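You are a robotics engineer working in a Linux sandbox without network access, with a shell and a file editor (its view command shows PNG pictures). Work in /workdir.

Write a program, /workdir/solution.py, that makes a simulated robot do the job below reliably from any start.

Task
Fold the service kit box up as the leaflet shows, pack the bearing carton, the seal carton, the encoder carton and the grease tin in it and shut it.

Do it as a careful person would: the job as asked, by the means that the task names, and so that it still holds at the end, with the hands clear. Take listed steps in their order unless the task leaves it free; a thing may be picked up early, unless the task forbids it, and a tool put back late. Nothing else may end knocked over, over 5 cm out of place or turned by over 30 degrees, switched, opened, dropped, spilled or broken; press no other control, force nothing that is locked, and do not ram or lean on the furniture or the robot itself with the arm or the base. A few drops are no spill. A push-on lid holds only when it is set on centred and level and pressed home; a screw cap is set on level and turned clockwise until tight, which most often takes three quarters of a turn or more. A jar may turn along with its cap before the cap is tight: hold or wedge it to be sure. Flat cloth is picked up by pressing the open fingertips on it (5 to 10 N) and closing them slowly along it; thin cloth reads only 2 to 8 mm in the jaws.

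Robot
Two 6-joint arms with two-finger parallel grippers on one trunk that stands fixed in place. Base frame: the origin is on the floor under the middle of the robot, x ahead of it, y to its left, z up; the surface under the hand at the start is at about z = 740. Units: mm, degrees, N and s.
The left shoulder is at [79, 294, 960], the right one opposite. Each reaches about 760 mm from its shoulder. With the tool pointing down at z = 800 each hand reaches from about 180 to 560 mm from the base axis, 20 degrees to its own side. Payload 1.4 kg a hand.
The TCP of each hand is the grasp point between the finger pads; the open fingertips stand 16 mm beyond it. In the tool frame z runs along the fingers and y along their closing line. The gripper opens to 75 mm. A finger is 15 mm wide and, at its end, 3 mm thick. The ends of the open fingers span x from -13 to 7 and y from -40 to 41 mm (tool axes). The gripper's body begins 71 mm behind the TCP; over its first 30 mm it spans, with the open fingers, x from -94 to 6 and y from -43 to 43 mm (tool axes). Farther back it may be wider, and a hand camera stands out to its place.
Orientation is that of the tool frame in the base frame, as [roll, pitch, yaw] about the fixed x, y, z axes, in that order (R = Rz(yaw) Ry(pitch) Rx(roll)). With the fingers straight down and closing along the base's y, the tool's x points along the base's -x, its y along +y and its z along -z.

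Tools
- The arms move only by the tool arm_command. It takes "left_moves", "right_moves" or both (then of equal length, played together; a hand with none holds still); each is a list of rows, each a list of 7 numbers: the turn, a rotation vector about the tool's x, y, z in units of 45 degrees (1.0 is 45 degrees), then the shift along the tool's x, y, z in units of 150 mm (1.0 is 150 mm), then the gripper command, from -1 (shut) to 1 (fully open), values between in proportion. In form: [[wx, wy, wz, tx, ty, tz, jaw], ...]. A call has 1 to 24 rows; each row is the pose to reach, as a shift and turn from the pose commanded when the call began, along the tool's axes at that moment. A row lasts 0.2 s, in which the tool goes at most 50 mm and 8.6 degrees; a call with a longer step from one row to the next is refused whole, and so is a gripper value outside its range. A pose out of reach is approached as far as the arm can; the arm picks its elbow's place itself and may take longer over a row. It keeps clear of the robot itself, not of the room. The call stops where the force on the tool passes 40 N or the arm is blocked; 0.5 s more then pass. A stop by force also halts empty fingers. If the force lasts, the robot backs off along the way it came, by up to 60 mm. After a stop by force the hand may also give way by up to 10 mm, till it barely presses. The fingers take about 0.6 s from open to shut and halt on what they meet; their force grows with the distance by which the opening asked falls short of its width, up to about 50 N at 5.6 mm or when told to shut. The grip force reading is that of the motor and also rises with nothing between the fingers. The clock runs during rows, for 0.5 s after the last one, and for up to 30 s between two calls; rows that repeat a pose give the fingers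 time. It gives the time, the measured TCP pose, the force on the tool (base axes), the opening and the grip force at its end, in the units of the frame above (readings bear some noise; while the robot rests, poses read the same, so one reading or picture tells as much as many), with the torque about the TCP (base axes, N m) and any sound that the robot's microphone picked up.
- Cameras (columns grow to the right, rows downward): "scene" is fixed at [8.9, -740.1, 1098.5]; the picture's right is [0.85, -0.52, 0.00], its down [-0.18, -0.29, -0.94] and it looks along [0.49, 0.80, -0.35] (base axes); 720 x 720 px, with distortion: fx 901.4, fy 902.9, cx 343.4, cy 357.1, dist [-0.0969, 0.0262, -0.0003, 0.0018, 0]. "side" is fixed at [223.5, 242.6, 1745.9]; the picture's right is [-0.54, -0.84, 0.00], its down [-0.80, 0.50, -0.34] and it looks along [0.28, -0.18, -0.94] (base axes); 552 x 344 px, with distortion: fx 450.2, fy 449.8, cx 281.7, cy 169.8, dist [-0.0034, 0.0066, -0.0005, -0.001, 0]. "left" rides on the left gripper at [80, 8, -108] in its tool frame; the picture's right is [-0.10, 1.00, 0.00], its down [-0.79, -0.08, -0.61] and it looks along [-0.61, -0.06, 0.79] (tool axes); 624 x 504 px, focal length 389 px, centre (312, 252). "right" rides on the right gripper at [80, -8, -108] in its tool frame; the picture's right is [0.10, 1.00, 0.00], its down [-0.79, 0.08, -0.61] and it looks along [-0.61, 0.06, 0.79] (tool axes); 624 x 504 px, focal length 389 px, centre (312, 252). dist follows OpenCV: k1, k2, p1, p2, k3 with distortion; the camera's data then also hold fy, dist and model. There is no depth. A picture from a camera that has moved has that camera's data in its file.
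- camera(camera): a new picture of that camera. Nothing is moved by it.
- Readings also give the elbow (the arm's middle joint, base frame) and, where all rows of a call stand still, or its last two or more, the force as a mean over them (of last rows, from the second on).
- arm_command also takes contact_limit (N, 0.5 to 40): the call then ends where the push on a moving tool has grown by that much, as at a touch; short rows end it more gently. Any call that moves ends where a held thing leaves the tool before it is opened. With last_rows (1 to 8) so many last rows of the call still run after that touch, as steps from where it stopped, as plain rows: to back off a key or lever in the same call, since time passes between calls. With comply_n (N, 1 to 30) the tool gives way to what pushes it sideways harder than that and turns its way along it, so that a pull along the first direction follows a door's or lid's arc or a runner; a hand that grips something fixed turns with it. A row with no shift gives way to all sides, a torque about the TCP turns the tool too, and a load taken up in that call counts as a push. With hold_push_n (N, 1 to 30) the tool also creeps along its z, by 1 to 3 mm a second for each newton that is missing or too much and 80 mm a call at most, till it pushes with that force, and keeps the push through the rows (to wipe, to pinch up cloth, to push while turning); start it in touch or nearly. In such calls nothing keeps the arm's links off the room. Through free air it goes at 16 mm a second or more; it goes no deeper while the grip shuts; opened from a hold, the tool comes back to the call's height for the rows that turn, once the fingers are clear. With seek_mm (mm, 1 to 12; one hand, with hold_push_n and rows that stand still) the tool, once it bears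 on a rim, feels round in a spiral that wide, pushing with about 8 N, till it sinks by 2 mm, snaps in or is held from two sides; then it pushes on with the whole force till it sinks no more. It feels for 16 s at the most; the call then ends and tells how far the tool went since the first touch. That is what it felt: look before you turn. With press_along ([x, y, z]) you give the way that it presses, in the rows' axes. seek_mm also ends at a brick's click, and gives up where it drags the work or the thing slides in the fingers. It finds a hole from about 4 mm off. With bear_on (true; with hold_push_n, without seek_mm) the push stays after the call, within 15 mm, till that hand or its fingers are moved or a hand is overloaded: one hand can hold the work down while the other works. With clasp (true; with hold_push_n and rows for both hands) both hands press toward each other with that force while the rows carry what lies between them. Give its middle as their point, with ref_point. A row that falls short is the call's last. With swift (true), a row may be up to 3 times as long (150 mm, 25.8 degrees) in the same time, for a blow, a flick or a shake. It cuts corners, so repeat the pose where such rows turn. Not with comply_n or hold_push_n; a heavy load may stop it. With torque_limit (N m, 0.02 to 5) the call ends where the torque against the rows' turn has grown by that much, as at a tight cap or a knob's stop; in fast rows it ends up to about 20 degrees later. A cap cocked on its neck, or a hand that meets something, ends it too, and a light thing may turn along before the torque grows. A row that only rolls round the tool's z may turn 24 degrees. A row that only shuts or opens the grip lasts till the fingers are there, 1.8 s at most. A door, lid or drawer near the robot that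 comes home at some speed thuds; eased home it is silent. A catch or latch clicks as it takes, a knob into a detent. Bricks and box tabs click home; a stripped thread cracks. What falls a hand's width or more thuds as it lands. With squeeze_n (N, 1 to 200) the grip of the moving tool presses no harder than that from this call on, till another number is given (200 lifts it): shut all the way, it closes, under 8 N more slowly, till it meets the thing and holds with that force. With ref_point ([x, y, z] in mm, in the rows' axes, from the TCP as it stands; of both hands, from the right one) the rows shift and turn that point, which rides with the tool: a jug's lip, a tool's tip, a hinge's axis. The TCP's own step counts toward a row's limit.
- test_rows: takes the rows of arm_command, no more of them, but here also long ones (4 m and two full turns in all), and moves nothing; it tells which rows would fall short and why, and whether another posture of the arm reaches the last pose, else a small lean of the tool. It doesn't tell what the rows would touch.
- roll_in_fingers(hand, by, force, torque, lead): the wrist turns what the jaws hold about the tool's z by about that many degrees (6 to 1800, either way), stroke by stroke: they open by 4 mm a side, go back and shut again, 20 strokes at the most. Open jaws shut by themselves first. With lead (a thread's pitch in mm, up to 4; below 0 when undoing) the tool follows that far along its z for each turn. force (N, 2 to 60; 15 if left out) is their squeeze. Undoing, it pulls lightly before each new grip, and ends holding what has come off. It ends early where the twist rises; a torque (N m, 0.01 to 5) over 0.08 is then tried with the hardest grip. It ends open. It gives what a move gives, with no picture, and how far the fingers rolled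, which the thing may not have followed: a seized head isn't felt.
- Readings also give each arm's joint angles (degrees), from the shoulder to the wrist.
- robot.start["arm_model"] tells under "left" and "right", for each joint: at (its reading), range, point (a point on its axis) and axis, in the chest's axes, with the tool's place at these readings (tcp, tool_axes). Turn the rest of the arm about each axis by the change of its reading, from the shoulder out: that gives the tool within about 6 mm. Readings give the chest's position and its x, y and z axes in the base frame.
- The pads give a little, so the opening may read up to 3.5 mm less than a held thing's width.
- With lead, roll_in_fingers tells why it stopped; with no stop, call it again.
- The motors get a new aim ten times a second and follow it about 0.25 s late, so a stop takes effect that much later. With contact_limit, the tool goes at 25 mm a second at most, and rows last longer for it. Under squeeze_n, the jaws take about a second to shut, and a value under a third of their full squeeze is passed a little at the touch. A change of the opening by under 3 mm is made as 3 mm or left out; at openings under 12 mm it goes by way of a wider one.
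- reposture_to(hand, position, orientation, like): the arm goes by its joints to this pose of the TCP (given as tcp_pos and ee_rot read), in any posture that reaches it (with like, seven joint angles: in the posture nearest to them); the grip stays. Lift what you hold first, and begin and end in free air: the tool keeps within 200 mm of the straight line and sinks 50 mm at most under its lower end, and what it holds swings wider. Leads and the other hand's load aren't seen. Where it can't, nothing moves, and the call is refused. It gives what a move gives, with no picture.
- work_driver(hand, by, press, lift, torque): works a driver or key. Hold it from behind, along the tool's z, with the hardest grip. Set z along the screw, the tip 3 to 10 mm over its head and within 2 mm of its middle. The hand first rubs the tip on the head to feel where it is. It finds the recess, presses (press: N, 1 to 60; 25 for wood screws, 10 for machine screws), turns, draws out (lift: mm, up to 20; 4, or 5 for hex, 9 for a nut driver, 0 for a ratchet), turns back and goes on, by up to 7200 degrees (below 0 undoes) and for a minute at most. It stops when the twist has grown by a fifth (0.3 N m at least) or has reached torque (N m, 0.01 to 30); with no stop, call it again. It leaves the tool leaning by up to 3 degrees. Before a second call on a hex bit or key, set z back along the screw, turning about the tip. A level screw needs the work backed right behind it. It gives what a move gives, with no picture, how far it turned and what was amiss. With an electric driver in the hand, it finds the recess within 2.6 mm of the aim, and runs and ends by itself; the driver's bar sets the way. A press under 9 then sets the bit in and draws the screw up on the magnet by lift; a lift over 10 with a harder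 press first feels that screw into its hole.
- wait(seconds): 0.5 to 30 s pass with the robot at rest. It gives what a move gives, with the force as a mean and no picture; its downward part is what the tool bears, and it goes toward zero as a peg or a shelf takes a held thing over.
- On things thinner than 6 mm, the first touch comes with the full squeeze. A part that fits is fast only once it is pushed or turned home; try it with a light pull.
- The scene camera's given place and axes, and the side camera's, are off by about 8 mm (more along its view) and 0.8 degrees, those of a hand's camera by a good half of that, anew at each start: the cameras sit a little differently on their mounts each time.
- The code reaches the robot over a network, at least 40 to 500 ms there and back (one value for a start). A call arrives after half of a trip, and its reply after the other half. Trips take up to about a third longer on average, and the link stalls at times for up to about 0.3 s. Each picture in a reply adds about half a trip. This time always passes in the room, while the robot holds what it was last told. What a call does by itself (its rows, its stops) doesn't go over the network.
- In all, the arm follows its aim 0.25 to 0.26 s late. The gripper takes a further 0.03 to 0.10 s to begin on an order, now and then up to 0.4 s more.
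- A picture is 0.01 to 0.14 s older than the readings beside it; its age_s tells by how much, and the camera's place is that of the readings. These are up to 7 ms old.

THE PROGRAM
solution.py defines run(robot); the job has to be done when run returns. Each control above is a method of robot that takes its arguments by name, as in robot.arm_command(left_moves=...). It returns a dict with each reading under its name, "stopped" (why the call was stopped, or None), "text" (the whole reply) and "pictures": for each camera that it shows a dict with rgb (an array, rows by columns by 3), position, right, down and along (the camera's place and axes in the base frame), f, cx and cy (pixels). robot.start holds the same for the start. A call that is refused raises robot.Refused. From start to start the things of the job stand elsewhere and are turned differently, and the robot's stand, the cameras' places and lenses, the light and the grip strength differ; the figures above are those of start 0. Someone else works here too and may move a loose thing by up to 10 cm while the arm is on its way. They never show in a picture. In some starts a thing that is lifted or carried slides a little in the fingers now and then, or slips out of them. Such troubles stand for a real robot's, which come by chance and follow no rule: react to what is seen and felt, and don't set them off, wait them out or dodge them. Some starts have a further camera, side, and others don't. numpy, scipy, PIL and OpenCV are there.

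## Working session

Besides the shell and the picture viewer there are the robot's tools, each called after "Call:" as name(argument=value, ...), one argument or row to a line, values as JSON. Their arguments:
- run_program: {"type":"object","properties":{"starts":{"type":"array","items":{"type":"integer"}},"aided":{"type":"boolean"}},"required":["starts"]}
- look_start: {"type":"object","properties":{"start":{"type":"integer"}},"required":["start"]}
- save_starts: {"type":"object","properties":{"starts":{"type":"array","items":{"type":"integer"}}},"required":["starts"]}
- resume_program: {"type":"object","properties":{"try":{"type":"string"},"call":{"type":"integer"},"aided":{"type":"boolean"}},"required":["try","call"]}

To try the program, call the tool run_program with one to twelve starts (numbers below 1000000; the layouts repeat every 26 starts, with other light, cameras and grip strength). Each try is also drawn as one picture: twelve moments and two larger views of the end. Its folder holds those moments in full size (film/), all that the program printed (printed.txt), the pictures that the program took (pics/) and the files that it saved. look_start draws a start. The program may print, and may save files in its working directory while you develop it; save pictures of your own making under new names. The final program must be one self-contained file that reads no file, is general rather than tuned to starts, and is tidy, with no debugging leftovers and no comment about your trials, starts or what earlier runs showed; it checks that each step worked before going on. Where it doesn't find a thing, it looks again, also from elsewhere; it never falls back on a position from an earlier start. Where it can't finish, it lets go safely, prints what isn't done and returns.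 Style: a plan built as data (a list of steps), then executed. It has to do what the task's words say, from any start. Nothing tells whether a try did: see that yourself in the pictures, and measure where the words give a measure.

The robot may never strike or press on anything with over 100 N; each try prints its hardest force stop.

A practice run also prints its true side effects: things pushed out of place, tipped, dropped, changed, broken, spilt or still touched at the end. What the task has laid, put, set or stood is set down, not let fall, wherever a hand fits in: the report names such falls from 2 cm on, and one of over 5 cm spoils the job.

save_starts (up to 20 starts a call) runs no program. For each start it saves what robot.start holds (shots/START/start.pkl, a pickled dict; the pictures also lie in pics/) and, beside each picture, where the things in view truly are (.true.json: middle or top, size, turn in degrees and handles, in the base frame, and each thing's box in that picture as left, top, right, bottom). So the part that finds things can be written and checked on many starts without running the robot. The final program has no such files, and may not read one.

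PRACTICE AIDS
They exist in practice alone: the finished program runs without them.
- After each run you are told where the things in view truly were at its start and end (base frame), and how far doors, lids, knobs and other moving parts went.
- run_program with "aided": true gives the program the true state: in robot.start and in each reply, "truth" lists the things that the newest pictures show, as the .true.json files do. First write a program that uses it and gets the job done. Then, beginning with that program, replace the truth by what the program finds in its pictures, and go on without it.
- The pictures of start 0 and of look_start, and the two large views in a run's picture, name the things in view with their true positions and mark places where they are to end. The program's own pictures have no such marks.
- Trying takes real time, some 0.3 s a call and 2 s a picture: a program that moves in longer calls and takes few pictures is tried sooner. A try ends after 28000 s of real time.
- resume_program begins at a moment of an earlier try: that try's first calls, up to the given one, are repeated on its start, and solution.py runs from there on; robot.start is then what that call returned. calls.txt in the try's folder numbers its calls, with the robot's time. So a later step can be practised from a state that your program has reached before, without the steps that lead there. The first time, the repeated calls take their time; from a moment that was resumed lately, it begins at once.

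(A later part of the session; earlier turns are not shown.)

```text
truly, parts that move: service kit box left front ear turns from 90 (shut) to 0 (open) degrees: -0 at the start, -40 to 156 on the way, 89.6 at the end; service kit box left side turns from 90 (shut) to 0 (open) degrees: 0 at the start, 0 to 150.5 on the way, 89.6 at the end; service kit box front wall turns from 90 (shut) to 0 (open) degrees: -0 at the start, -0.2 to 90.6 on the way, 89.7 at the end; service kit box wall top turns from 90 (shut) to 0 (open) degrees: -0 at the start, -1.4 to 80.1 on the way, 73.1 at the end; service kit box inner wall turns from 90 (shut) to 0 (open) degrees: -0 at the start, -0.2 to 124.4 on the way, 105.8 at the end; service kit box left lid wing turns from 90 (shut) to 0 (open) degrees: 0 at the start, 0 to 159.2 on the way, 88.1 at the end; service kit box left back ear turns from 90 (shut) to 0 (open) degrees: 0 at the start, -39.9 to 156 on the way, 89.5 at the end; service kit box lid turns from 90 (shut) to 0 (open) degrees: 0 at the start, -1.4 to 94.2 on the way, 94.2 at the end
pack encoder carton: the fingers did not close on it

start 117: the program ran to its end; ended at 2170 s after 1176 calls; force stops 0; side effects: none; picture: runs/126_start117/film.png
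truly, at the start (base frame, mm): service kit box middle [534.0, 48.0, 741.0], turned 25.0 degrees; bearing carton middle [588.0, -228.0, 748.0], turned -158.0 degrees; service kit box inside top [533.0, 50.0, 743.0], turned 25.0 degrees; seal carton middle [730.0, -265.0, 748.0], turned -167.0 degrees; encoder carton middle [463.0, 500.0, 749.0], turned -108.0 degrees; grease tin middle [372.0, 420.0, 749.0], turned -127.0 degrees; service kit box left lid wing middle [347.0, 199.0, 741.0], turned to 0.0 degrees (shut 90.0, open 0.0); service kit box lid middle [446.0, 241.0, 741.0], turned to 0.0 degrees (shut 90.0, open 0.0); service kit box left back ear middle [382.0, 97.0, 741.0], turned to 0.0 degrees (shut 90.0, open 0.0); service kit box lid flap middle [405.0, 330.0, 741.0], turned to 0.0 degrees (shut 90.0, open 0.0); service kit box back wall middle [489.0, 147.0, 741.0], turned to -0.0 degrees (shut 90.0, open 0.0); service kit box right lid wing middle [542.0, 288.0, 741.0], turned to 0.0 degrees (shut 90.0, open 0.0); service kit box left side middle [426.0, -1.0, 741.0], turned to 0.0 degrees (shut 90.0, open 0.0); service kit box right back ear middle [596.0, 195.0, 741.0], turned to 0.0 degrees (shut 90.0, open 0.0); service kit box right side middle [641.0, 97.0, 741.0], turned to 0.0 degrees (shut 90.0, open 0.0); service kit box left front ear middle [471.0, -98.0, 741.0], turned to -0.0 degrees (shut 90.0, open 0.0)
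truly, at the end (base frame, mm): service kit box middle [386.0, -32.0, 741.0], turned 1.0 degrees; bearing carton middle [343.0, -66.0, 751.0], turned -89.0 degrees; service kit box inside top [386.0, -31.0, 743.0], turned 1.0 degrees; seal carton middle [422.0, -68.0, 751.0], turned -89.0 degrees; encoder carton middle [342.0, 4.0, 752.0], turned 91.0 degrees; grease tin middle [425.0, 4.0, 752.0], turned 55.0 degrees; service kit box wall top middle [387.0, -111.0, 795.0], turned to 77.3 degrees (shut 90.0, open 0.0); service kit box front wall middle [387.0, -114.0, 768.0], turned to 89.6 degrees (shut 90.0, open 0.0); service kit box inner wall middle [387.0, -107.0, 770.0], turned to 101.8 degrees (shut 90.0, open 0.0); service kit box lid flap middle [387.0, -104.0, 768.0], turned to 88.5 degrees (shut 90.0, open 0.0); service kit box back wall middle [385.0, 49.0, 768.0], turned to 89.9 degrees (shut 90.0, open 0.0); service kit box lid middle [386.0, -27.0, 792.0], turned to 91.7 degrees (shut 90.0, open 0.0); service kit box left back ear middle [322.0, 45.0, 768.0], turned to 89.6 degrees (shut 90.0, open 0.0); service kit box left lid wing middle [298.0, -31.0, 772.0], turned to 88.0 degrees (shut 90.0, open 0.0); service kit box left side middle [294.0, -34.0, 768.0], turned to 89.4 degrees (shut 90.0, open 0.0); service kit box right back ear middle [447.0, 47.0, 768.0], turned to 89.6 degrees (shut 90.0, open 0.0)
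truly, parts that move: service kit box left lid wing turns from 90 (shut) to 0 (open) degrees: 0 at the start, 0 to 151.7 on the way, 88 at the end; service kit box lid turns from 90 (shut) to 0 (open) degrees: 0 at the start, -0.8 to 91.7 on the way, 91.7 at the end; service kit box left back ear turns from 90 (shut) to 0 (open) degrees: 0 at the start, -57.3 to 155.8 on the way, 89.6 at the end; service kit box lid flap turns from 90 (shut) to 0 (open) degrees: 0 at the start, 0 to 126.9 on the way, 88.5 at the end; service kit box back wall turns from 90 (shut) to 0 (open) degrees: -0 at the start, -2.5 to 90.5 on the way, 89.9 at the end; service kit box right lid wing turns from 90 (shut) to 0 (open) degrees: 0 at the start, 0 to 168.5 on the way, 93.5 at the end; service kit box left side turns from 90 (shut) to 0 (open) degrees: 0 at the start, 0 to 155.4 on the way, 89.4 at the end; service kit box right back ear turns from 90 (shut) to 0 (open) degrees: 0 at the start, -10.5 to 157.9 on the way, 89.6 at the end
press side-: the right arm was stopped on its way
peel back: the back ear+ stands in its way
pack encoder carton: the fingers did not close on it

start 118: the program ran to its end; ended at 2013 s after 1144 calls; force stops 0; side effects: none; picture: runs/126_start118/film.png
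truly, at the start (base frame, mm): service kit box middle [469.0, -101.0, 741.0], turned -8.0 degrees; bearing carton middle [482.0, -379.0, 748.0], turned 46.0 degrees; service kit box inside top [470.0, -99.0, 743.0], turned -8.0 degrees; seal carton middle [766.0, -225.0, 748.0], turned -146.0 degrees; encoder carton middle [486.0, 433.0, 749.0], turned -159.0 degrees; grease tin middle [501.0, 300.0, 749.0], turned 55.0 degrees; service kit box left front ear middle [337.0, -190.0, 741.0], turned to -0.0 degrees (shut 90.0, open 0.0); service kit box front wall middle [454.0, -208.0, 741.0], turned to -0.0 degrees (shut 90.0, open 0.0); service kit box wall top middle [450.0, -238.0, 741.0], turned to -0.0 degrees (shut 90.0, open 0.0); service kit box inner wall middle [445.0, -267.0, 741.0], turned to -0.0 degrees (shut 90.0, open 0.0); service kit box left lid wing middle [394.0, 127.0, 741.0], turned to 0.0 degrees (shut 90.0, open 0.0); service kit box left back ear middle [368.0, 22.0, 741.0], turned to 0.0 degrees (shut 90.0, open 0.0); service kit box left side middle [352.0, -84.0, 741.0], turned to 0.0 degrees (shut 90.0, open 0.0); service kit box right front ear middle [571.0, -224.0, 741.0], turned to -0.0 degrees (shut 90.0, open 0.0); service kit box lid middle [500.0, 108.0, 741.0], turned to 0.0 degrees (shut 90.0, open 0.0); service kit box back wall middle [485.0, 6.0, 741.0], turned to -0.0 degrees (shut 90.0, open 0.0)
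truly, at the end (base frame, mm): service kit box middle [401.0, -38.0, 741.0], turned 1.0 degrees; bearing carton middle [356.0, -71.0, 751.0], turned -179.0 degrees; service kit box inside top [401.0, -36.0, 743.0], turned 1.0 degrees; seal carton middle [438.0, -71.0, 751.0], turned -89.0 degrees; encoder carton middle [358.0, -4.0, 752.0], turned 91.0 degrees; grease tin middle [439.0, 0.0, 752.0], turned -34.0 degrees; service kit box wall top middle [402.0, -117.0, 795.0], turned to 82.8 degrees (shut 90.0, open 0.0); service kit box front wall middle [402.0, -120.0, 768.0], turned to 89.5 degrees (shut 90.0, open 0.0); service kit box inner wall middle [402.0, -113.0, 769.0], turned to 96.4 degrees (shut 90.0, open 0.0); service kit box lid flap middle [402.0, -108.0, 767.0], turned to 85.7 degrees (shut 90.0, open 0.0); service kit box lid middle [400.0, -31.0, 792.0], turned to 94.1 degrees (shut 90.0, open 0.0); service kit box left side middle [309.0, -40.0, 768.0], turned to 89.6 degrees (shut 90.0, open 0.0); service kit box left lid wing middle [315.0, -36.0, 771.0], turned to 93.0 degrees (shut 90.0, open 0.0); service kit box left back ear middle [336.0, 39.0, 768.0], turned to 89.5 degrees (shut 90.0, open 0.0); service kit box back wall middle [399.0, 45.0, 768.0], turned to 87.8 degrees (shut 90.0, open 0.0); service kit box right back ear middle [461.0, 42.0, 768.0], turned to 89.6 degrees (shut 90.0, open 0.0)
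truly, parts that move: service kit box left front ear turns from 90 (shut) to 0 (open) degrees: -0 at the start, -69.2 to 155.9 on the way, 89.6 at the end; service kit box front wall turns from 90 (shut) to 0 (open) degrees: -0 at the start, -0.2 to 90.6 on the way, 89.5 at the end; service kit box wall top turns from 90 (shut) to 0 (open) degrees: -0 at the start, -0.9 to 88.3 on the way, 82.8 at the end; service kit box inner wall turns from 90 (shut) to 0 (open) degrees: -0 at the start, -0.2 to 125 on the way, 96.4 at the end; service kit box left lid wing turns from 90 (shut) to 0 (open) degrees: 0 at the start, 0 to 166.8 on the way, 93 at the end; service kit box left back ear turns from 90 (shut) to 0 (open) degrees: 0 at the start, -69.1 to 156.9 on the way, 89.5 at the end; service kit box left side turns from 90 (shut) to 0 (open) degrees: 0 at the start, 0 to 159.1 on the way, 89.6 at the end; service kit box right front ear turns from 90 (shut) to 0 (open) degrees: -0 at the start, -11.2 to 156.7 on the way, 89.6 at the end

start 119: the program ran to its end; ended at 413 s after 235 calls; force stops 0; side effects: none; picture: runs/126_start119/film.png
truly, at the start (base frame, mm): service kit box middle [498.0, 43.0, 741.0], turned -1.0 degrees; bearing carton middle [551.0, -224.0, 748.0], turned 60.0 degrees; service kit box inside top [498.0, 44.0, 743.0], turned -1.0 degrees; seal carton middle [456.0, -417.0, 748.0], turned 165.0 degrees; encoder carton middle [402.0, 362.0, 749.0], turned -109.0 degrees; grease tin middle [523.0, 475.0, 749.0], turned -97.0 degrees; service kit box left back ear middle [382.0, 153.0, 741.0], turned to 0.0 degrees (shut 90.0, open 0.0); service kit box left side middle [380.0, 45.0, 741.0], turned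 to 0.0 degrees (shut 90.0, open 0.0); service kit box left lid wing middle [395.0, 260.0, 741.0], turned to 0.0 degrees (shut 90.0, open 0.0); service kit box back wall middle [500.0, 151.0, 741.0], turned to -0.0 degrees (shut 90.0, open 0.0); service kit box lid middle [503.0, 254.0, 741.0], turned to -0.0 degrees (shut 90.0, open 0.0); service kit box left front ear middle [378.0, -62.0, 741.0], turned to -0.0 degrees (shut 90.0, open 0.0); service kit box lid flap middle [505.0, 352.0, 741.0], turned to 0.0 degrees (shut 90.0, open 0.0); service kit box front wall middle [496.0, -66.0, 741.0], turned to -0.0 degrees (shut 90.0, open 0.0); service kit box wall top middle [495.0, -95.0, 741.0], turned to -0.0 degrees (shut 90.0, open 0.0); service kit box right back ear middle [618.0, 148.0, 741.0], turned to 0.0 degrees (shut 90.0, open 0.0)
truly, at the end (base frame, mm): service kit box middle [498.0, 34.0, 742.0], turned -1.0 degrees; bearing carton middle [551.0, -224.0, 748.0], turned 60.0 degrees; service kit box inside top [498.0, 35.0, 743.0], turned -1.0 degrees; seal carton middle [456.0, -417.0, 748.0], turned 165.0 degrees; encoder carton middle [401.0, 363.0, 749.0], turned -109.0 degrees; grease tin middle [523.0, 475.0, 749.0], turned -97.0 degrees; service kit box left lid wing middle [394.0, 250.0, 742.0], turned to 0.3 degrees (shut 90.0, open 0.0); service kit box lid flap middle [503.0, 329.0, 762.0], turned to 69.1 degrees (shut 90.0, open 0.0); service kit box lid middle [502.0, 245.0, 741.0], turned to 0.0 degrees (shut 90.0, open 0.0); service kit box left back ear middle [382.0, 143.0, 742.0], turned to 0.1 degrees (shut 90.0, open 0.0); service kit box inner wall middle [495.0, -133.0, 749.0], turned to 16.4 degrees (shut 90.0, open 0.0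); service kit box back wall middle [500.0, 142.0, 742.0], turned to -0.0 degrees (shut 90.0, open 0.0); service kit box left front ear middle [378.0, -72.0, 742.0], turned to 0.1 degrees (shut 90.0, open 0.0); service kit box wall top middle [496.0, -105.0, 742.0], turned to -0.6 degrees (shut 90.0, open 0.0); service kit box right lid wing middle [609.0, 246.0, 742.0], turned to 0.6 degrees (shut 90.0, open 0.0); service kit box left side middle [380.0, 36.0, 742.0], turned to 0.1 degrees (shut 90.0, open 0.0)
truly, parts that move: service kit box left back ear turns from 90 (shut) to 0 (open) degrees: 0 at the start, 0 to 0.1 on the way, 0.1 at the end; service kit box left side turns from 90 (shut) to 0 (open) degrees: 0 at the start, 0 to 0.1 on the way, 0.1 at the end; service kit box left lid wing turns from 90 (shut) to 0 (open) degrees: 0 at the start, 0 to 0.3 on the way, 0.3 at the end; service kit box back wall turns from 90 (shut) to 0 (open) degrees: -0 at the start, -0.1 to -0 on the way, -0 at the end; service kit box lid turns from 90 (shut) to 0 (open) degrees: -0 at the start, -0.1 to 0.1 on the way, 0 at the end; service kit box left front ear turns from 90 (shut) to 0 (open) degrees: -0 at the start, -0 to 0.1 on the way, 0.1 at the end; service kit box lid flap turns from 90 (shut) to 0 (open) degrees: 0 at the start, 0 to 131.4 on the way, 69.1 at the end; service kit box front wall turns from 90 (shut) to 0 (open) degrees: -0 at the start, -0.2 to 0.1 on the way, 0 at the end
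pinch side-: it has moved
pinch side-: it has moved
pinch side-: it has moved
pinch side-: it has moved
pinch side-: it has moved
pinch side-: it has moved

start 120: the program ran to its end; ended at 1879 s after 1076 calls; force stops 0; side effects: none; picture: runs/126_start120/film.png
truly, at the start (base frame, mm): service kit box middle [457.0, -97.0, 741.0], turned 16.0 degrees; bearing carton middle [314.0, -314.0, 748.0], turned -46.0 degrees; service kit box inside top [456.0, -96.0, 743.0], turned 16.0 degrees; seal carton middle [444.0, -500.0, 748.0], turned 89.0 degrees; encoder carton middle [329.0, 366.0, 749.0], turned -92.0 degrees; grease tin middle [468.0, 282.0, 749.0], turned -173.0 degrees; service kit box left lid wing middle [295.0, 80.0, 741.0], turned to 0.0 degrees (shut 90.0, open 0.0); service kit box lid middle [399.0, 106.0, 741.0], turned to 0.0 degrees (shut 90.0, open 0.0); service kit box lid flap middle [372.0, 201.0, 741.0], turned to 0.0 degrees (shut 90.0, open 0.0); service kit box left back ear middle [314.0, -26.0, 741.0], turned to 0.0 degrees (shut 90.0, open 0.0); service kit box back wall middle [427.0, 7.0, 741.0], turned to -0.0 degrees (shut 90.0, open 0.0); service kit box right lid wing middle [501.0, 138.0, 741.0], turned to 0.0 degrees (shut 90.0, open 0.0); service kit box left side middle [343.0, -130.0, 741.0], turned to 0.0 degrees (shut 90.0, open 0.0); service kit box left front ear middle [373.0, -233.0, 741.0], turned to -0.0 degrees (shut 90.0, open 0.0); service kit box right back ear middle [541.0, 38.0, 741.0], turned to 0.0 degrees (shut 90.0, open 0.0); service kit box front wall middle [486.0, -201.0, 741.0], turned to -0.0 degrees (shut 90.0, open 0.0)
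truly, at the end (base frame, mm): service kit box middle [453.0, -22.0, 741.0], turned 13.0 degrees; bearing carton middle [418.0, -68.0, 751.0], turned 12.0 degrees; service kit box inside top [452.0, -20.0, 743.0], turned 13.0 degrees; seal carton middle [497.0, -47.0, 751.0], turned -167.0 degrees; encoder carton middle [403.0, 4.0, 752.0], turned 104.0 degrees; grease tin middle [483.0, 21.0, 752.0], turned -99.0 degrees; service kit box wall top middle [470.0, -98.0, 795.0], turned to 76.5 degrees (shut 90.0, open 0.0); service kit box front wall middle [471.0, -101.0, 768.0], turned to 89.6 degrees (shut 90.0, open 0.0); service kit box inner wall middle [470.0, -94.0, 770.0], turned to 102.5 degrees (shut 90.0, open 0.0); service kit box lid flap middle [469.0, -90.0, 766.0], turned to 85.4 degrees (shut 90.0, open 0.0); service kit box back wall middle [434.0, 59.0, 768.0], turned to 87.8 degrees (shut 90.0, open 0.0); service kit box left back ear middle [374.0, 41.0, 768.0], turned to 89.5 degrees (shut 90.0, open 0.0); service kit box left side middle [363.0, -42.0, 768.0], turned to 89.7 degrees (shut 90.0, open 0.0); service kit box left lid wing middle [368.0, -37.0, 771.0], turned to 93.5 degrees (shut 90.0, open 0.0); service kit box right back ear middle [495.0, 69.0, 768.0], turned to 89.7 degrees (shut 90.0, open 0.0); service kit box lid middle [451.0, -15.0, 791.0], turned to 94.4 degrees (shut 90.0, open 0.0)
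truly, parts that move: service kit box left lid wing turns from 90 (shut) to 0 (open) degrees: 0 at the start, 0 to 169.3 on the way, 93.5 at the end; service kit box lid turns from 90 (shut) to 0 (open) degrees: 0 at the start, -0.7 to 94.5 on the way, 94.4 at the end; service kit box lid flap turns from 90 (shut) to 0 (open) degrees: 0 at the start, 0 to 129.4 on the way, 85.4 at the end; service kit box left back ear turns from 90 (shut) to 0 (open) degrees: 0 at the start, -18.1 to 156.1 on the way, 89.5 at the end; service kit box back wall turns from 90 (shut) to 0 (open) degrees: -0 at the start, -2 to 90.5 on the way, 87.8 at the end; service kit box right lid wing turns from 90 (shut) to 0 (open) degrees: 0 at the start, 0 to 168.6 on the way, 91.7 at the end; service kit box left side turns from 90 (shut) to 0 (open) degrees: 0 at the start, 0 to 143.2 on the way, 89.7 at the end; service kit box left front ear turns from 90 (shut) to 0 (open) degrees: -0 at the start, -18.1 to 155.7 on the way, 89.6 at the end

start 121: the program ran to its end; ended at 1966 s after 968 calls; force stops 0; side effects: none; picture: runs/126_start121/film.png
truly, at the start (base frame, mm): service kit box middle [391.0, -77.0, 741.0], turned 0.0 degrees; bearing carton middle [302.0, -438.0, 748.0], turned 109.0 degrees; service kit box inside top [391.0, -75.0, 743.0], turned 0.0 degrees; seal carton middle [438.0, -441.0, 748.0], turned -105.0 degrees; encoder carton middle [551.0, 367.0, 749.0], turned 67.0 degrees; grease tin middle [265.0, 311.0, 749.0], turned 45.0 degrees; service kit box inner wall middle [390.0, -244.0, 741.0], turned to -0.0 degrees (shut 90.0, open 0.0); service kit box wall top middle [390.0, -215.0, 741.0], turned to -0.0 degrees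 (shut 90.0, open 0.0); service kit box front wall middle [390.0, -185.0, 741.0], turned to -0.0 degrees (shut 90.0, open 0.0); service kit box left front ear middle [272.0, -184.0, 741.0], turned to -0.0 degrees (shut 90.0, open 0.0); service kit box right front ear middle [508.0, -185.0, 741.0], turned to -0.0 degrees (shut 90.0, open 0.0); service kit box left side middle [272.0, -76.0, 741.0], turned to 0.0 degrees (shut 90.0, open 0.0); service kit box right side middle [509.0, -77.0, 741.0], turned to 0.0 degrees (shut 90.0, open 0.0); service kit box lid flap middle [391.0, 233.0, 741.0], turned to 0.0 degrees (shut 90.0, open 0.0); service kit box back wall middle [391.0, 31.0, 741.0], turned to -0.0 degrees (shut 90.0, open 0.0); service kit box left back ear middle [273.0, 31.0, 741.0], turned to 0.0 degrees (shut 90.0, open 0.0)
truly, at the end (base frame, mm): service kit box middle [410.0, -75.0, 741.0], turned 0.0 degrees; bearing carton middle [365.0, -105.0, 751.0], turned -89.0 degrees; encoder carton middle [369.0, -37.0, 752.0], turned -89.0 degrees; grease tin middle [450.0, -36.0, 752.0], turned 46.0 degrees; service kit box wall top middle [410.0, -153.0, 795.0], turned to 78.1 degrees (shut 90.0, open 0.0); service kit box front wall middle [410.0, -156.0, 768.0], turned to 89.6 degrees (shut 90.0, open 0.0); service kit box inner wall middle [410.0, -149.0, 770.0], turned to 101.0 degrees (shut 90.0, open 0.0); service kit box lid flap middle [410.0, -145.0, 768.0], turned to 85.8 degrees (shut 90.0, open 0.0); service kit box lid middle [409.0, -68.0, 792.0], turned to 94.0 degrees (shut 90.0, open 0.0); service kit box left side middle [318.0, -75.0, 768.0], turned to 90.2 degrees (shut 90.0, open 0.0); service kit box left lid wing middle [323.0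, -71.0, 772.0], turned to 91.0 degrees (shut 90.0, open 0.0); service kit box right lid wing middle [495.0, -70.0, 772.0], turned to 94.5 degrees (shut 90.0, open 0.0); service kit box right side middle [501.0, -74.0, 768.0], turned to 89.6 degrees (shut 90.0, open 0.0); service kit box left back ear middle [347.0, 3.0, 768.0], turned to 89.5 degrees (shut 90.0, open 0.0); service kit box back wall middle [409.0, 8.0, 768.0], turned to 87.7 degrees (shut 90.0, open 0.0)
truly, parts that move: service kit box inner wall turns from 90 (shut) to 0 (open) degrees: -0 at the start, -0.2 to 125 on the way, 101 at the end; service kit box wall top turns from 90 (shut) to 0 (open) degrees: -0 at the start, -1.4 to 80.9 on the way, 78.1 at the end; service kit box front wall turns from 90 (shut) to 0 (open) degrees: -0 at the start, -0.4 to 90.6 on the way, 89.6 at the end; service kit box left front ear turns from 90 (shut) to 0 (open) degrees: -0 at the start, -46.5 to 156 on the way, 89.6 at the end; service kit box right front ear turns from 90 (shut) to 0 (open) degrees: -0 at the start, -30 to 156.8 on the way, 89.6 at the end; service kit box left side turns from 90 (shut) to 0 (open) degrees: 0 at the start, 0 to 152.2 on the way, 90.2 at the end; service kit box right side turns from 90 (shut) to 0 (open) degrees: 0 at the start, 0 to 147.7 on the way, 89.6 at the end; service kit box lid flap turns from 90 (shut) to 0 (open) degrees: 0 at the start, 0 to 113.8 on the way, 85.8 at the end

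start 122: the program ran to its end; ended at 1961 s after 1064 calls; force stops 0; side effects: none; picture: runs/126_start122/film.png
truly, at the start (base frame, mm): service kit box middle [416.0, -52.0, 741.0], turned -27.0 degrees; bearing carton middle [467.0, -306.0, 748.0], turned 104.0 degrees; service kit box inside top [416.0, -50.0, 743.0], turned -27.0 degrees; seal carton middle [620.0, -286.0, 748.0], turned 110.0 degrees; encoder carton middle [412.0, 479.0, 749.0], turned 24.0 degrees; grease tin middle [404.0, 397.0, 749.0], turned -37.0 degrees; service kit box front wall middle [366.0, -148.0, 741.0], turned to -0.0 degrees (shut 90.0, open 0.0); service kit box wall top middle [352.0, -174.0, 741.0], turned to 0.0 degrees (shut 90.0, open 0.0); service kit box inner wall middle [338.0, -201.0, 741.0], turned to 0.0 degrees (shut 90.0, open 0.0); service kit box right front ear middle [471.0, -202.0, 741.0], turned to -0.0 degrees (shut 90.0, open 0.0); service kit box left front ear middle [261.0, -93.0, 741.0], turned to -0.0 degrees (shut 90.0, open 0.0); service kit box left back ear middle [360.0, 98.0, 741.0], turned to 0.0 degrees (shut 90.0, open 0.0); service kit box right side middle [520.0, -106.0, 741.0], turned to 0.0 degrees (shut 90.0, open 0.0); service kit box left side middle [311.0, 3.0, 741.0], turned to -0.0 degrees (shut 90.0, open 0.0); service kit box left lid wing middle [419.0, 188.0, 741.0], turned to 0.0 degrees (shut 90.0, open 0.0); service kit box back wall middle [465.0, 44.0, 741.0], turned to -0.0 degrees (shut 90.0, open 0.0)
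truly, at the end (base frame, mm): service kit box middle [440.0, -40.0, 741.0], turned 1.0 degrees; bearing carton middle [395.0, -69.0, 751.0], turned -89.0 degrees; service kit box inside top [440.0, -38.0, 743.0], turned 1.0 degrees; seal carton middle [476.0, -69.0, 751.0], turned -179.0 degrees; encoder carton middle [398.0, -7.0, 752.0], turned -88.0 degrees; grease tin middle [478.0, -3.0, 752.0], turned -141.0 degrees; service kit box wall top middle [441.0, -118.0, 795.0], turned to 79.3 degrees (shut 90.0, open 0.0); service kit box front wall middle [441.0, -121.0, 768.0], turned to 89.6 degrees (shut 90.0, open 0.0); service kit box inner wall middle [441.0, -114.0, 770.0], turned to 99.7 degrees (shut 90.0, open 0.0); service kit box lid flap middle [441.0, -110.0, 767.0], turned to 85.8 degrees (shut 90.0, open 0.0); service kit box left side middle [348.0, -41.0, 768.0], turned to 89.6 degrees (shut 90.0, open 0.0); service kit box left lid wing middle [353.0, -37.0, 771.0], turned to 90.4 degrees (shut 90.0, open 0.0); service kit box lid middle [440.0, -33.0, 792.0], turned to 94.1 degrees (shut 90.0, open 0.0); service kit box left back ear middle [376.0, 38.0, 768.0], turned to 89.5 degrees (shut 90.0, open 0.0); service kit box back wall middle [438.0, 43.0, 768.0], turned to 88.1 degrees (shut 90.0, open 0.0); service kit box right back ear middle [501.0, 40.0, 768.0], turned to 90.1 degrees (shut 90.0, open 0.0)
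truly, parts that move: service kit box front wall turns from 90 (shut) to 0 (open) degrees: -0 at the start, -0.2 to 90.5 on the way, 89.6 at the end; service kit box wall top turns from 90 (shut) to 0 (open) degrees: 0 at the start, -0.6 to 86.9 on the way, 79.3 at the end; service kit box inner wall turns from 90 (shut) to 0 (open) degrees: 0 at the start, -0.4 to 125.3 on the way, 99.7 at the end; service kit box right front ear turns from 90 (shut) to 0 (open) degrees: -0 at the start, -16.9 to 156.7 on the way, 89.6 at the end; service kit box left front ear turns from 90 (shut) to 0 (open) degrees: -0 at the start, -41 to 156.1 on the way, 89.6 at the end; service kit box left back ear turns from 90 (shut) to 0 (open) degrees: 0 at the start, -40.9 to 155.9 on the way, 89.5 at the end; service kit box right side turns from 90 (shut) to 0 (open) degrees: 0 at the start, 0 to 142.4 on the way, 89.6 at the end; service kit box left side turns from 90 (shut) to 0 (open) degrees: -0 at the start, -0 to 150.9 on the way, 89.6 at the end
pack encoder carton: it has moved

start 123: the program ran to its end; ended at 2198 s after 1072 calls; force stops 2, the hardest at 40 N; side effects: none; picture: runs/126_start123/film.png
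truly, at the start (base frame, mm): service kit box middle [408.0, -65.0, 741.0], turned 6.0 degrees; bearing carton middle [395.0, -310.0, 748.0], turned -80.0 degrees; service kit box inside top [408.0, -63.0, 743.0], turned 6.0 degrees; seal carton middle [577.0, -257.0, 748.0], turned -75.0 degrees; encoder carton middle [544.0, 314.0, 749.0], turned -78.0 degrees; grease tin middle [342.0, 326.0, 749.0], turned -146.0 degrees; service kit box left lid wing middle [280.0, 138.0, 741.0], turned to 0.0 degrees (shut 90.0, open 0.0); service kit box lid middle [387.0, 145.0, 741.0], turned to 0.0 degrees (shut 90.0, open 0.0); service kit box left front ear middle [301.0, -183.0, 741.0], turned to -0.0 degrees (shut 90.0, open 0.0); service kit box left back ear middle [280.0, 31.0, 741.0], turned to 0.0 degrees (shut 90.0, open 0.0); service kit box back wall middle [397.0, 43.0, 741.0], turned to -0.0 degrees (shut 90.0, open 0.0); service kit box left side middle [290.0, -76.0, 741.0], turned to 0.0 degrees (shut 90.0, open 0.0); service kit box lid flap middle [378.0, 243.0, 741.0], turned to 0.0 degrees (shut 90.0, open 0.0); service kit box front wall middle [418.0, -173.0, 741.0], turned to -0.0 degrees (shut 90.0, open 0.0); service kit box wall top middle [421.0, -202.0, 741.0], turned to -0.0 degrees (shut 90.0, open 0.0); service kit box inner wall middle [424.0, -232.0, 741.0], turned to -0.0 degrees (shut 90.0, open 0.0)
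truly, at the end (base frame, mm): service kit box middle [414.0, -42.0, 741.0], turned -1.0 degrees; bearing carton middle [368.0, -71.0, 751.0], turned -2.0 degrees; service kit box inside top [414.0, -40.0, 743.0], turned -1.0 degrees; seal carton middle [448.0, -74.0, 751.0], turned 0.0 degrees; encoder carton middle [374.0, -2.0, 752.0], turned -91.0 degrees; grease tin middle [454.0, -5.0, 752.0], turned 127.0 degrees; service kit box wall top middle [413.0, -120.0, 795.0], turned to 76.3 degrees (shut 90.0, open 0.0); service kit box front wall middle [413.0, -124.0, 768.0], turned to 89.6 degrees (shut 90.0, open 0.0); service kit box inner wall middle [413.0, -117.0, 770.0], turned to 102.7 degrees (shut 90.0, open 0.0); service kit box lid flap middle [413.0, -112.0, 766.0], turned to 85.3 degrees (shut 90.0, open 0.0); service kit box lid middle [414.0, -35.0, 791.0], turned to 94.5 degrees (shut 90.0, open 0.0); service kit box left side middle [322.0, -41.0, 768.0], turned to 89.7 degrees (shut 90.0, open 0.0); service kit box left lid wing middle [328.0, -36.0, 771.0], turned to 94.2 degrees (shut 90.0, open 0.0); service kit box left back ear middle [352.0, 37.0, 768.0], turned to 89.6 degrees (shut 90.0, open 0.0); service kit box back wall middle [415.0, 41.0, 768.0], turned to 87.8 degrees (shut 90.0, open 0.0); service kit box right back ear middle [477.0, 36.0, 768.0], turned to 89.8 degrees (shut 90.0, open 0.0)
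truly, parts that move: service kit box left lid wing turns from 90 (shut) to 0 (open) degrees: 0 at the start, 0 to 166.2 on the way, 94.2 at the end; service kit box lid turns from 90 (shut) to 0 (open) degrees: 0 at the start, -0.9 to 94.5 on the way, 94.5 at the end; service kit box left front ear turns from 90 (shut) to 0 (open) degrees: -0 at the start, -41.7 to 156 on the way, 89.6 at the end; service kit box left back ear turns from 90 (shut) to 0 (open) degrees: 0 at the start, -35.8 to 155.5 on the way, 89.6 at the end; service kit box back wall turns from 90 (shut) to 0 (open) degrees: -0 at the start, -1.1 to 90.5 on the way, 87.8 at the end; service kit box left side turns from 90 (shut) to 0 (open) degrees: 0 at the start, 0 to 150.3 on the way, 89.7 at the end; service kit box lid flap turns from 90 (shut) to 0 (open) degrees: 0 at the start, 0 to 126.9 on the way, 85.3 at the end; service kit box front wall turns from 90 (shut) to 0 (open) degrees: -0 at the start, -0.3 to 90.6 on the way, 89.6 at the end
pinch side+: stopped in row 3 (right hand): the force on the tool passed its limit at 40 N (the readings are from after the stop); the commanded pose is now the measured one
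twist back ear-: the fingers did not close on it

start 124: the program ran to its end; ended at 1997 s after 1110 calls; force stops 0; side effects: none; picture: runs/126_start124/film.png
truly, at the start (base frame, mm): service kit box middle [460.0, -165.0, 741.0], turned 24.0 degrees; bearing carton middle [521.0, -507.0, 748.0], turned -85.0 degrees; service kit box inside top [460.0, -163.0, 743.0], turned 24.0 degrees; seal carton middle [537.0, -419.0, 748.0], turned -171.0 degrees; encoder carton middle [372.0, 332.0, 749.0], turned 11.0 degrees; grease tin middle [510.0, 288.0, 749.0], turned 126.0 degrees; service kit box left side middle [353.0, -213.0, 741.0], turned to 0.0 degrees (shut 90.0, open 0.0); service kit box left front ear middle [397.0, -311.0, 741.0], turned to -0.0 degrees (shut 90.0, open 0.0); service kit box left back ear middle [309.0, -115.0, 741.0], turned to 0.0 degrees (shut 90.0, open 0.0); service kit box front wall middle [505.0, -263.0, 741.0], turned to -0.0 degrees (shut 90.0, open 0.0); service kit box back wall middle [416.0, -66.0, 741.0], turned to -0.0 degrees (shut 90.0, open 0.0); service kit box wall top middle [517.0, -291.0, 741.0], turned to -0.0 degrees (shut 90.0, open 0.0); service kit box inner wall middle [530.0, -317.0, 741.0], turned to -0.0 degrees (shut 90.0, open 0.0); service kit box left lid wing middle [274.0, -13.0, 741.0], turned to 0.0 degrees (shut 90.0, open 0.0); service kit box lid middle [373.0, 28.0, 741.0], turned to -0.0 degrees (shut 90.0, open 0.0); service kit box right side middle [568.0, -116.0, 741.0], turned to -0.0 degrees (shut 90.0, open 0.0)
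truly, at the end (base frame, mm): service kit box middle [391.0, -39.0, 741.0], turned 1.0 degrees; service kit box inside top [391.0, -38.0, 743.0], turned 1.0 degrees; seal carton middle [428.0, -71.0, 751.0], turned -89.0 degrees; encoder carton middle [347.0, -2.0, 752.0], turned -89.0 degrees; grease tin middle [429.0, 0.0, 752.0], turned 68.0 degrees; service kit box wall top middle [392.0, -118.0, 795.0], turned to 75.4 degrees (shut 90.0, open 0.0); service kit box front wall middle [392.0, -121.0, 768.0], turned to 89.7 degrees (shut 90.0, open 0.0); service kit box inner wall middle [392.0, -114.0, 770.0], turned to 103.6 degrees (shut 90.0, open 0.0); service kit box lid flap middle [392.0, -109.0, 767.0], turned to 85.6 degrees (shut 90.0, open 0.0); service kit box lid middle [391.0, -32.0, 792.0], turned to 94.3 degrees (shut 90.0, open 0.0); service kit box back wall middle [389.0, 43.0, 768.0], turned to 87.8 degrees (shut 90.0, open 0.0); service kit box left back ear middle [327.0, 38.0, 768.0], turned to 89.5 degrees (shut 90.0, open 0.0); service kit box left side middle [299.0, -41.0, 768.0], turned to 89.7 degrees (shut 90.0, open 0.0); service kit box left lid wing middle [305.0, -36.0, 771.0], turned to 92.9 degrees (shut 90.0, open 0.0); service kit box right back ear middle [452.0, 40.0, 768.0], turned to 89.5 degrees (shut 90.0, open 0.0); service kit box right lid wing middle [476.0, -33.0, 771.0], turned to 93.3 degrees (shut 90.0, open 0.0)
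truly, parts that move: service kit box left side turns from 90 (shut) to 0 (open) degrees: 0 at the start, 0 to 152.2 on the way, 89.7 at the end; service kit box left front ear turns from 90 (shut) to 0 (open) degrees: -0 at the start, -46.6 to 156.2 on the way, 89.6 at the end; service kit box left back ear turns from 90 (shut) to 0 (open) degrees: 0 at the start, -46.5 to 156.3 on the way, 89.5 at the end; service kit box front wall turns from 90 (shut) to 0 (open) degrees: -0 at the start, -0.3 to 91.2 on the way, 89.7 at the end; service kit box back wall turns from 90 (shut) to 0 (open) degrees: -0 at the start, -1.4 to 90.5 on the way, 87.8 at the end; service kit box wall top turns from 90 (shut) to 0 (open) degrees: -0 at the start, -0.4 to 79.9 on the way, 75.4 at the end; service kit box inner wall turns from 90 (shut) to 0 (open) degrees: -0 at the start, -0.1 to 123.1 on the way, 103.6 at the end; service kit box left lid wing turns from 90 (shut) to 0 (open) degrees: 0 at the start, 0 to 170.4 on the way, 92.9 at the end
press side-: the right arm was stopped on its way

start 125: the program ran to its end; ended at 2016 s after 1191 calls; force stops 0; side effects: none; picture: runs/126_start125/film.png
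truly, at the start (base frame, mm): service kit box middle [488.0, -151.0, 741.0], turned -8.0 degrees; bearing carton middle [508.0, -480.0, 748.0], turned -150.0 degrees; service kit box inside top [489.0, -149.0, 743.0], turned -8.0 degrees; seal carton middle [431.0, -436.0, 748.0], turned 121.0 degrees; encoder carton middle [716.0, 341.0, 749.0], turned -3.0 degrees; grease tin middle [418.0, 253.0, 749.0], turned 5.0 degrees; service kit box left back ear middle [386.0, -28.0, 741.0], turned to 0.0 degrees (shut 90.0, open 0.0); service kit box left lid wing middle [412.0, 76.0, 741.0], turned to 0.0 degrees (shut 90.0, open 0.0); service kit box left front ear middle [357.0, -241.0, 741.0], turned to -0.0 degrees (shut 90.0, open 0.0); service kit box left side middle [371.0, -135.0, 741.0], turned to -0.0 degrees (shut 90.0, open 0.0); service kit box back wall middle [503.0, -44.0, 741.0], turned to -0.0 degrees (shut 90.0, open 0.0); service kit box lid middle [518.0, 58.0, 741.0], turned to 0.0 degrees (shut 90.0, open 0.0); service kit box front wall middle [473.0, -258.0, 741.0], turned to -0.0 degrees (shut 90.0, open 0.0); service kit box wall top middle [469.0, -288.0, 741.0], turned to -0.0 degrees (shut 90.0, open 0.0); service kit box inner wall middle [465.0, -317.0, 741.0], turned to -0.0 degrees (shut 90.0, open 0.0); service kit box lid flap middle [531.0, 156.0, 741.0], turned to 0.0 degrees (shut 90.0, open 0.0)
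truly, at the end (base frame, mm): service kit box middle [433.0, -30.0, 741.0], turned 1.0 degrees; bearing carton middle [392.0, -65.0, 751.0], turned 1.0 degrees; seal carton middle [471.0, -59.0, 751.0], turned -89.0 degrees; encoder carton middle [395.0, 0.0, 752.0], turned 2.0 degrees; service kit box wall top middle [435.0, -109.0, 795.0], turned to 82.3 degrees (shut 90.0, open 0.0); service kit box front wall middle [435.0, -112.0, 768.0], turned to 89.5 degrees (shut 90.0, open 0.0); service kit box inner wall middle [435.0, -105.0, 769.0], turned to 96.8 degrees (shut 90.0, open 0.0); service kit box lid flap middle [435.0, -101.0, 766.0], turned to 87.0 degrees (shut 90.0, open 0.0); service kit box left back ear middle [369.0, 47.0, 768.0], turned to 89.6 degrees (shut 90.0, open 0.0); service kit box back wall middle [432.0, 52.0, 768.0], turned to 89.4 degrees (shut 90.0, open 0.0); service kit box left side middle [342.0, -32.0, 768.0], turned to 89.5 degrees (shut 90.0, open 0.0); service kit box left lid wing middle [346.0, -29.0, 771.0], turned to 88.1 degrees (shut 90.0, open 0.0); service kit box lid middle [433.0, -24.0, 791.0], turned to 93.1 degrees (shut 90.0, open 0.0); service kit box right lid wing middle [519.0, -25.0, 771.0], turned to 93.4 degrees (shut 90.0, open 0.0); service kit box right side middle [525.0, -28.0, 768.0], turned to 89.6 degrees (shut 90.0, open 0.0)
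truly, parts that move: service kit box left back ear turns from 90 (shut) to 0 (open) degrees: 0 at the start, -40.6 to 154.4 on the way, 89.6 at the end; service kit box left lid wing turns from 90 (shut) to 0 (open) degrees: 0 at the start, 0 to 152.6 on the way, 88.1 at the end; service kit box left front ear turns from 90 (shut) to 0 (open) degrees: -0 at the start, -40.7 to 156.3 on the way, 89.6 at the end; service kit box left side turns from 90 (shut) to 0 (open) degrees: -0 at the start, -0 to 150.7 on the way, 89.5 at the end; service kit box back wall turns from 90 (shut) to 0 (open) degrees: -0 at the start, -3.2 to 90.5 on the way, 89.4 at the end; service kit box lid turns from 90 (shut) to 0 (open) degrees: 0 at the start, -0.7 to 93.1 on the way, 93.1 at the end; service kit box front wall turns from 90 (shut) to 0 (open) degrees: -0 at the start, -0.2 to 90.6 on the way, 89.5 at the end; service kit box wall top turns from 90 (shut) to 0 (open) degrees: -0 at the start, -1.3 to 87.4 on the way, 82.3 at the end
pack grease tin: the fingers did not close on it
```

```bash
cd /workdir; cp tmp/final_125.py solution.py; python3 -c "import solution"; grep -n "==\|TROUBLE\|awkward\|survey" runs/126_start119/trace.txt | cut -c1-230 | tail -24; ls runs/126_start119/look_* | sed 's/.*look_//' | sort -n | tr '\n' ' '
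```

```text
3:18 == pinch top [('right', [(-16, 1, 30), 40], 3.0)]
9:36 == pinch top [('right', [(-16, 1, 30), 40], 3.0)]
16:52 == pinch flap [('left', [(-30, -1, 0), 40], 1.7)]
22:68 == pinch flap [('left', [(-30, -1, 0), 40], 1.7)]
28:85 == pinch flap [('left', [(-30, -1, 0), 40], 1.7)]
35:102 == fold flap [('left', (-30, -1, 15), 0.4)]
47:123 awkward pinch side- 20.0 to [455. 120.] 45.0
48:127 == park encoder carton left [390. 345. 750.] (270, 0, array([414., 560., 740.])) 0.0 1.6
50:129 TROUBLE pinch side- Trouble('it has moved')
54:141 awkward pinch side- 20.0 to [455. 120.] 45.0
55:145 == park encoder carton left [387. 351. 750.] (270, 0, array([414., 560., 740.])) 0.0 1.6
57:147 TROUBLE pinch side- Trouble('it has moved')
61:159 awkward pinch side- 20.0 to [455. 120.] 45.0
62:163 == park encoder carton left [387. 349. 750.] (270, 0, array([454., 560., 740.])) 0.0 1.9
64:165 TROUBLE pinch side- Trouble('it has moved')
68:177 awkward pinch side- 20.0 to [455. 120.] 45.0
69:181 == park encoder carton left [387. 348. 750.] (270, 0, array([414., 560., 740.])) 0.0 2.1
71:183 TROUBLE pinch side- Trouble('it has moved')
75:195 awkward pinch side- 20.0 to [455. 160.] 45.0
76:199 == park encoder carton left [386. 349. 750.] (270, 40, array([454., 560., 740.])) 0.6 1.9
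78:201 TROUBLE pinch side- Trouble('it has moved')
82:213 awkward pinch side- 20.0 to [455.  80.] 45.0
83:217 == park encoder carton left [386. 348. 750.] (270, 30, array([414., 560., 740.])) 0.5 1.3
85:219 TROUBLE pinch side- Trouble('it has moved')
20.pkl 32.pkl 37.pkl 48.pkl 53.pkl 64.pkl 69.pkl 81.pkl 86.pkl 98.pkl 103.pkl 119.pkl 128.pkl 136.pkl 146.pkl 154.pkl 164.pkl 172.pkl 182.pkl 190.pkl 200.pkl 208.pkl 218.pkl 226.pkl 
```

```bash
cd /workdir; for s in 111 116 117 122 123 124 125; do echo "=== $s"; grep -B4 "TROUBLE" runs/126_start$s/trace.txt | cut -c1-175; done
```

```text
=== 111
61    touch out (61,-4) in (-9,-1) ph-2 w71 S7 [-4, 1, 14] 36mm 5° | [0, -1, 0] iw=20 @389,-52,167
63    roll out (64,-5) in (-4,-3) ph-2 w68 S9 [-1, 2, 24] 73mm 11° | [0, 1, -1] iw=20 @388,-52,167
64    roll out (12,10) in (-6,-0) ph30 w21 S0 [2, 3, 19] 67mm 9° | [2, 1, 0] iw=20 @386,-51,168
67 look r s+ [[-4, 1, -1]] [(82, 0), (309, 2)] box 383,-45,168 d(-3,6,0.2) to=-1(+17) in=20(-20)  t=116/214/2.2
69 TROUBLE pinch side+ Trouble('it is out of reach')
--
302 == press side+ [('right', (55, -1, 42), 1.9), ('left', [np.float64(-0.0), -40], 0.3)]
304 look l  [[1, -4, 3]] [(74, 0)] box 373,74,195 d(-3,2,0.9) s-=69 s+=67 to=-1(+18) in=20(-19) fl=67  t=494/859/0.6
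305    ! stopped in row 7 (left hand): the force on the tool passed its limit at 40 N (the readings are from after the stop); the commanded pose is now the mea
305    ! let up left [-14.  14. -27.] [0. 1. 0.]
305 TROUBLE press side+ Trouble('stopped in row 7 (left hand): the force on the tool passed its limit at 40 N (the readings are from after the stop); the commanded pose is now
--
377    139 out (-15,34) in (-15,34) ph-3 w0 S37 [9, 1, 2] 57mm 13° | [-1, 2, 12] rfe=-9 iw=20 rs=83 rbe=-9 ls=111 lf=67 @376,72,-165
378    ! stopped in row 4 (left hand): the arm was blocked (hand on something outside); the commanded pose is now the measured one
378    ! let up left [-116.    8.  -39.] [ 2.  0. -0.]
378    ! let up right [ 23. -27. -49.] [1. 1. 1.]
378 TROUBLE press side- Trouble('stopped in row 4 (left hand): the arm was blocked (hand on something outside); the commanded pose is now the measured one')
=== 116
983 CHECKPOINT 983
989 == pack encoder carton [('left', [180, 15, np.float64(46.0)], 0.0), ('left', [90, 15], 1.6)]
992 look l  [[0, 0, 0]] [(0, 0)] box 407,-1,15 d(-5,-1,0.2) s-=90 s+=89 fe-=90 fe+=90 be-=88(-3) be+=89 fr=90 to=74(+7) in=105(-7) ba=31(-3) li=-0(+4) w-=88 w+=92 fl=69  t=172
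997   gripped 0.0 46.0 [517. 365. 765.] [-1.   0.8  4.6]
997 TROUBLE pack encoder carton Trouble('the fingers did not close on it')
=== 117
272 look l s-,fe-,be- [[1, 2, 0]] [(22, 18), (200, 0)] box 373,-75,-16 d(-4,-5,0.6) s-=89 s+=70 to=-0(+17) in=20(-20)  t=450/689/3.0
273 UNSURE
274    ! right hand out of reach, approached as far as the arm can: row 14 (row 14: the arm would meet the other arm; short by 12.0 mm and 0.0 degrees)
274    ! let up right [ 6. 10. -6.] [ 0. -1.  0.]
275 TROUBLE press side- Trouble('the right arm was stopped on its way')
--
842    at w30.9 out (-15,20) in (-38,2) ph38 w30 S0 [0, 6, 12] 54mm 9° | [1, -1, 0] llw=83 lbe=88 lf=127 rlw=94 ls=90 rbe=79 rs=89 lfe=90 wt=81 fw=90 iw=98 rfe=90 @563,49,30
845 look l fl [[-1, -1, 0]] [(102, 0), (381, 0)] box 559,48,30 d(-4,-1,0.1) s-=90 s+=89 fe-=90 fe+=90 be-=88 be+=79 fr=90 to=81 in=98 w-=83 w+=94 fl=70(-3)  t=1562/2947/2.7
845 CHECKPOINT 845
851 look ssl be+ [[2, 1, -1]] [(382, 1), (356, 12), (172, 8)] box 557,47,30 d(-6,-2,-0.0) s-=90 s+=89 fe-=90 fe+=90 be-=88 be+=79 fr=89 to=81 in=98 w-=83 w+=94 fl=70  t=1570/2
851 TROUBLE peel back Trouble('the back ear+ stands in its way')
--
1039 look l  [[0, 0, 0]] [(0, 0)] box 457,-88,1 d(-4,-4,0.7) s-=90 s+=89 fe-=90 fe+=90 be-=89 be+=92 fr=90 to=78(+3) in=101(-3) ba=33 w-=83 w+=94 fl=68  t=1943/3352/0.2
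1039 == pack encoder carton [('left', [180, 15, np.float64(46.0)], 0.0), ('left', [90, 15], 1.8)]
1042 look l  [[0, 0, 0]] [(0, 0)] box 457,-88,1 d(-4,-4,0.7) s-=90 s+=89 fe-=90 fe+=90 be-=89 be+=92 fr=90 to=78(+3) in=101(-3) ba=34 w-=83 w+=94 fl=68  t=1948/3354/0.2
1047   gripped 0.0 46.0 [456. 499. 750.] [-1.  -0.4  0.5]
1047 TROUBLE pack encoder carton Trouble('the fingers did not close on it')
=== 122
916 look r  [[2, 0, 0]] [(110, 0)] box 507,-82,0 d(-11,2,0.4) s-=89 s+=89 fe-=90 fe+=90 be-=89 be+=91 fr=90 to=80 in=99 ba=32 li=-0(+3) w-=90 w+=93 fl=69(-3)  t=1702/2697/0.7
926 look rss  [[-2, 2, 0]] [(87, 2), (228, 0), (403, 11)] box 482,-42,-0 d(-10,1,0.7) s-=90 s+=89 fe-=90 fe+=90 be-=89 be+=91 fr=90 to=80 in=99 ba=32 li=-0(+3) w-=90 w+=93 fl=
926 == pack encoder carton [('left', [0, 15, np.float64(46.0)], 0.1), ('left', [90, 15], 1.7)]
929 look l  [[0, 0, 0]] [(0, 0)] box 482,-42,-0 d(-10,1,0.7) s-=90 s+=89 fe-=90 fe+=90 be-=89 be+=91 fr=90 to=80 in=99 ba=32 li=-0(+3) w-=90 w+=93 fl=69(-3)  t=1726/2723/0.3
929 TROUBLE pack encoder carton Trouble('it has moved')
=== 123
120 look r  [[-1, 1, 0]] [(122, 0)] box 359,-41,-29 d(-5,1,-0.4) s-=70 to=-0(+18) in=21(-21)  t=251/394/0.6
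127    touch out (54,-4) in (-12,-1) ph-3 w65 S3 [0, -3, 11] 39mm 5° | [0, 0, -1] ls=70 iw=21 @365,-42,-29
128    ! stopped in row 3 (right hand): the force on the tool passed its limit at 40 N (the readings are from after the stop); the commanded pose is now the me
128    ! let up right [-31.  -4. -55.] [ 2. -0. -1.]
128 TROUBLE pinch side+ Trouble('stopped in row 3 (right hand): the force on the tool passed its limit at 40 N (the readings are from after the stop); the commanded pose is no
--
332 awkward twist back ear- 20.0 to [430.   0.] 15.0
336 == park grease tin left [333. 323. 749.] (270, 0, array([394., 560., 740.])) 0.0 0.1
338 look l  [[1, -3, 0]] [(28, 0)] box 357,-74,-0 d(-6,3,-0.3) s-=87 s+=91 fe-=90 fe+=90 to=-0(+18) in=21(-20)  t=712/1073/0.8
344   gripped 0.0 46.0 [334. 329. 748.] [ 0.4 -0.5 -1.1]
344 TROUBLE twist back ear- Trouble('the fingers did not close on it')
=== 124
208 look l s-,fe-,be- [[-4, 2, 0]] [(0, 27), (193, 9)] box 387,-121,-44 d(-4,-0,-0.4) s-=80 s+=68 to=0(+16) in=17(-17)  t=340/519/4.2
209 UNSURE
211    ! right hand out of reach, approached as far as the arm can: row 7 (row 7: the arm would meet the other arm; short by 16.0 mm and 4.0 degrees)
211    ! let up right [ 7. 14. -4.] [-2. -2. -2.]
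212 TROUBLE press side- Trouble('the right arm was stopped on its way')
=== 125
1083 CHECKPOINT 1083
1089 == pack grease tin [('left', [210, 15, np.float64(46.0)], 0.0), ('left', [90, 15], 2.0)]
1092 look l  [[0, 0, 0]] [(0, 0)] box 430,-38,0 d(-3,-0,0.4) s-=90 s+=89 fe-=90 fe+=90 be-=86 be+=89 fr=90 to=83 in=96 ba=31 li=-0(+3) w-=84 w+=94 fl=60  t=1862/2924/0.3
1097   gripped 0.0 46.0 [487. 484. 749.] [-0.1 -0.1  0. ]
1097 TROUBLE pack grease tin Trouble('the fingers did not close on it')
```

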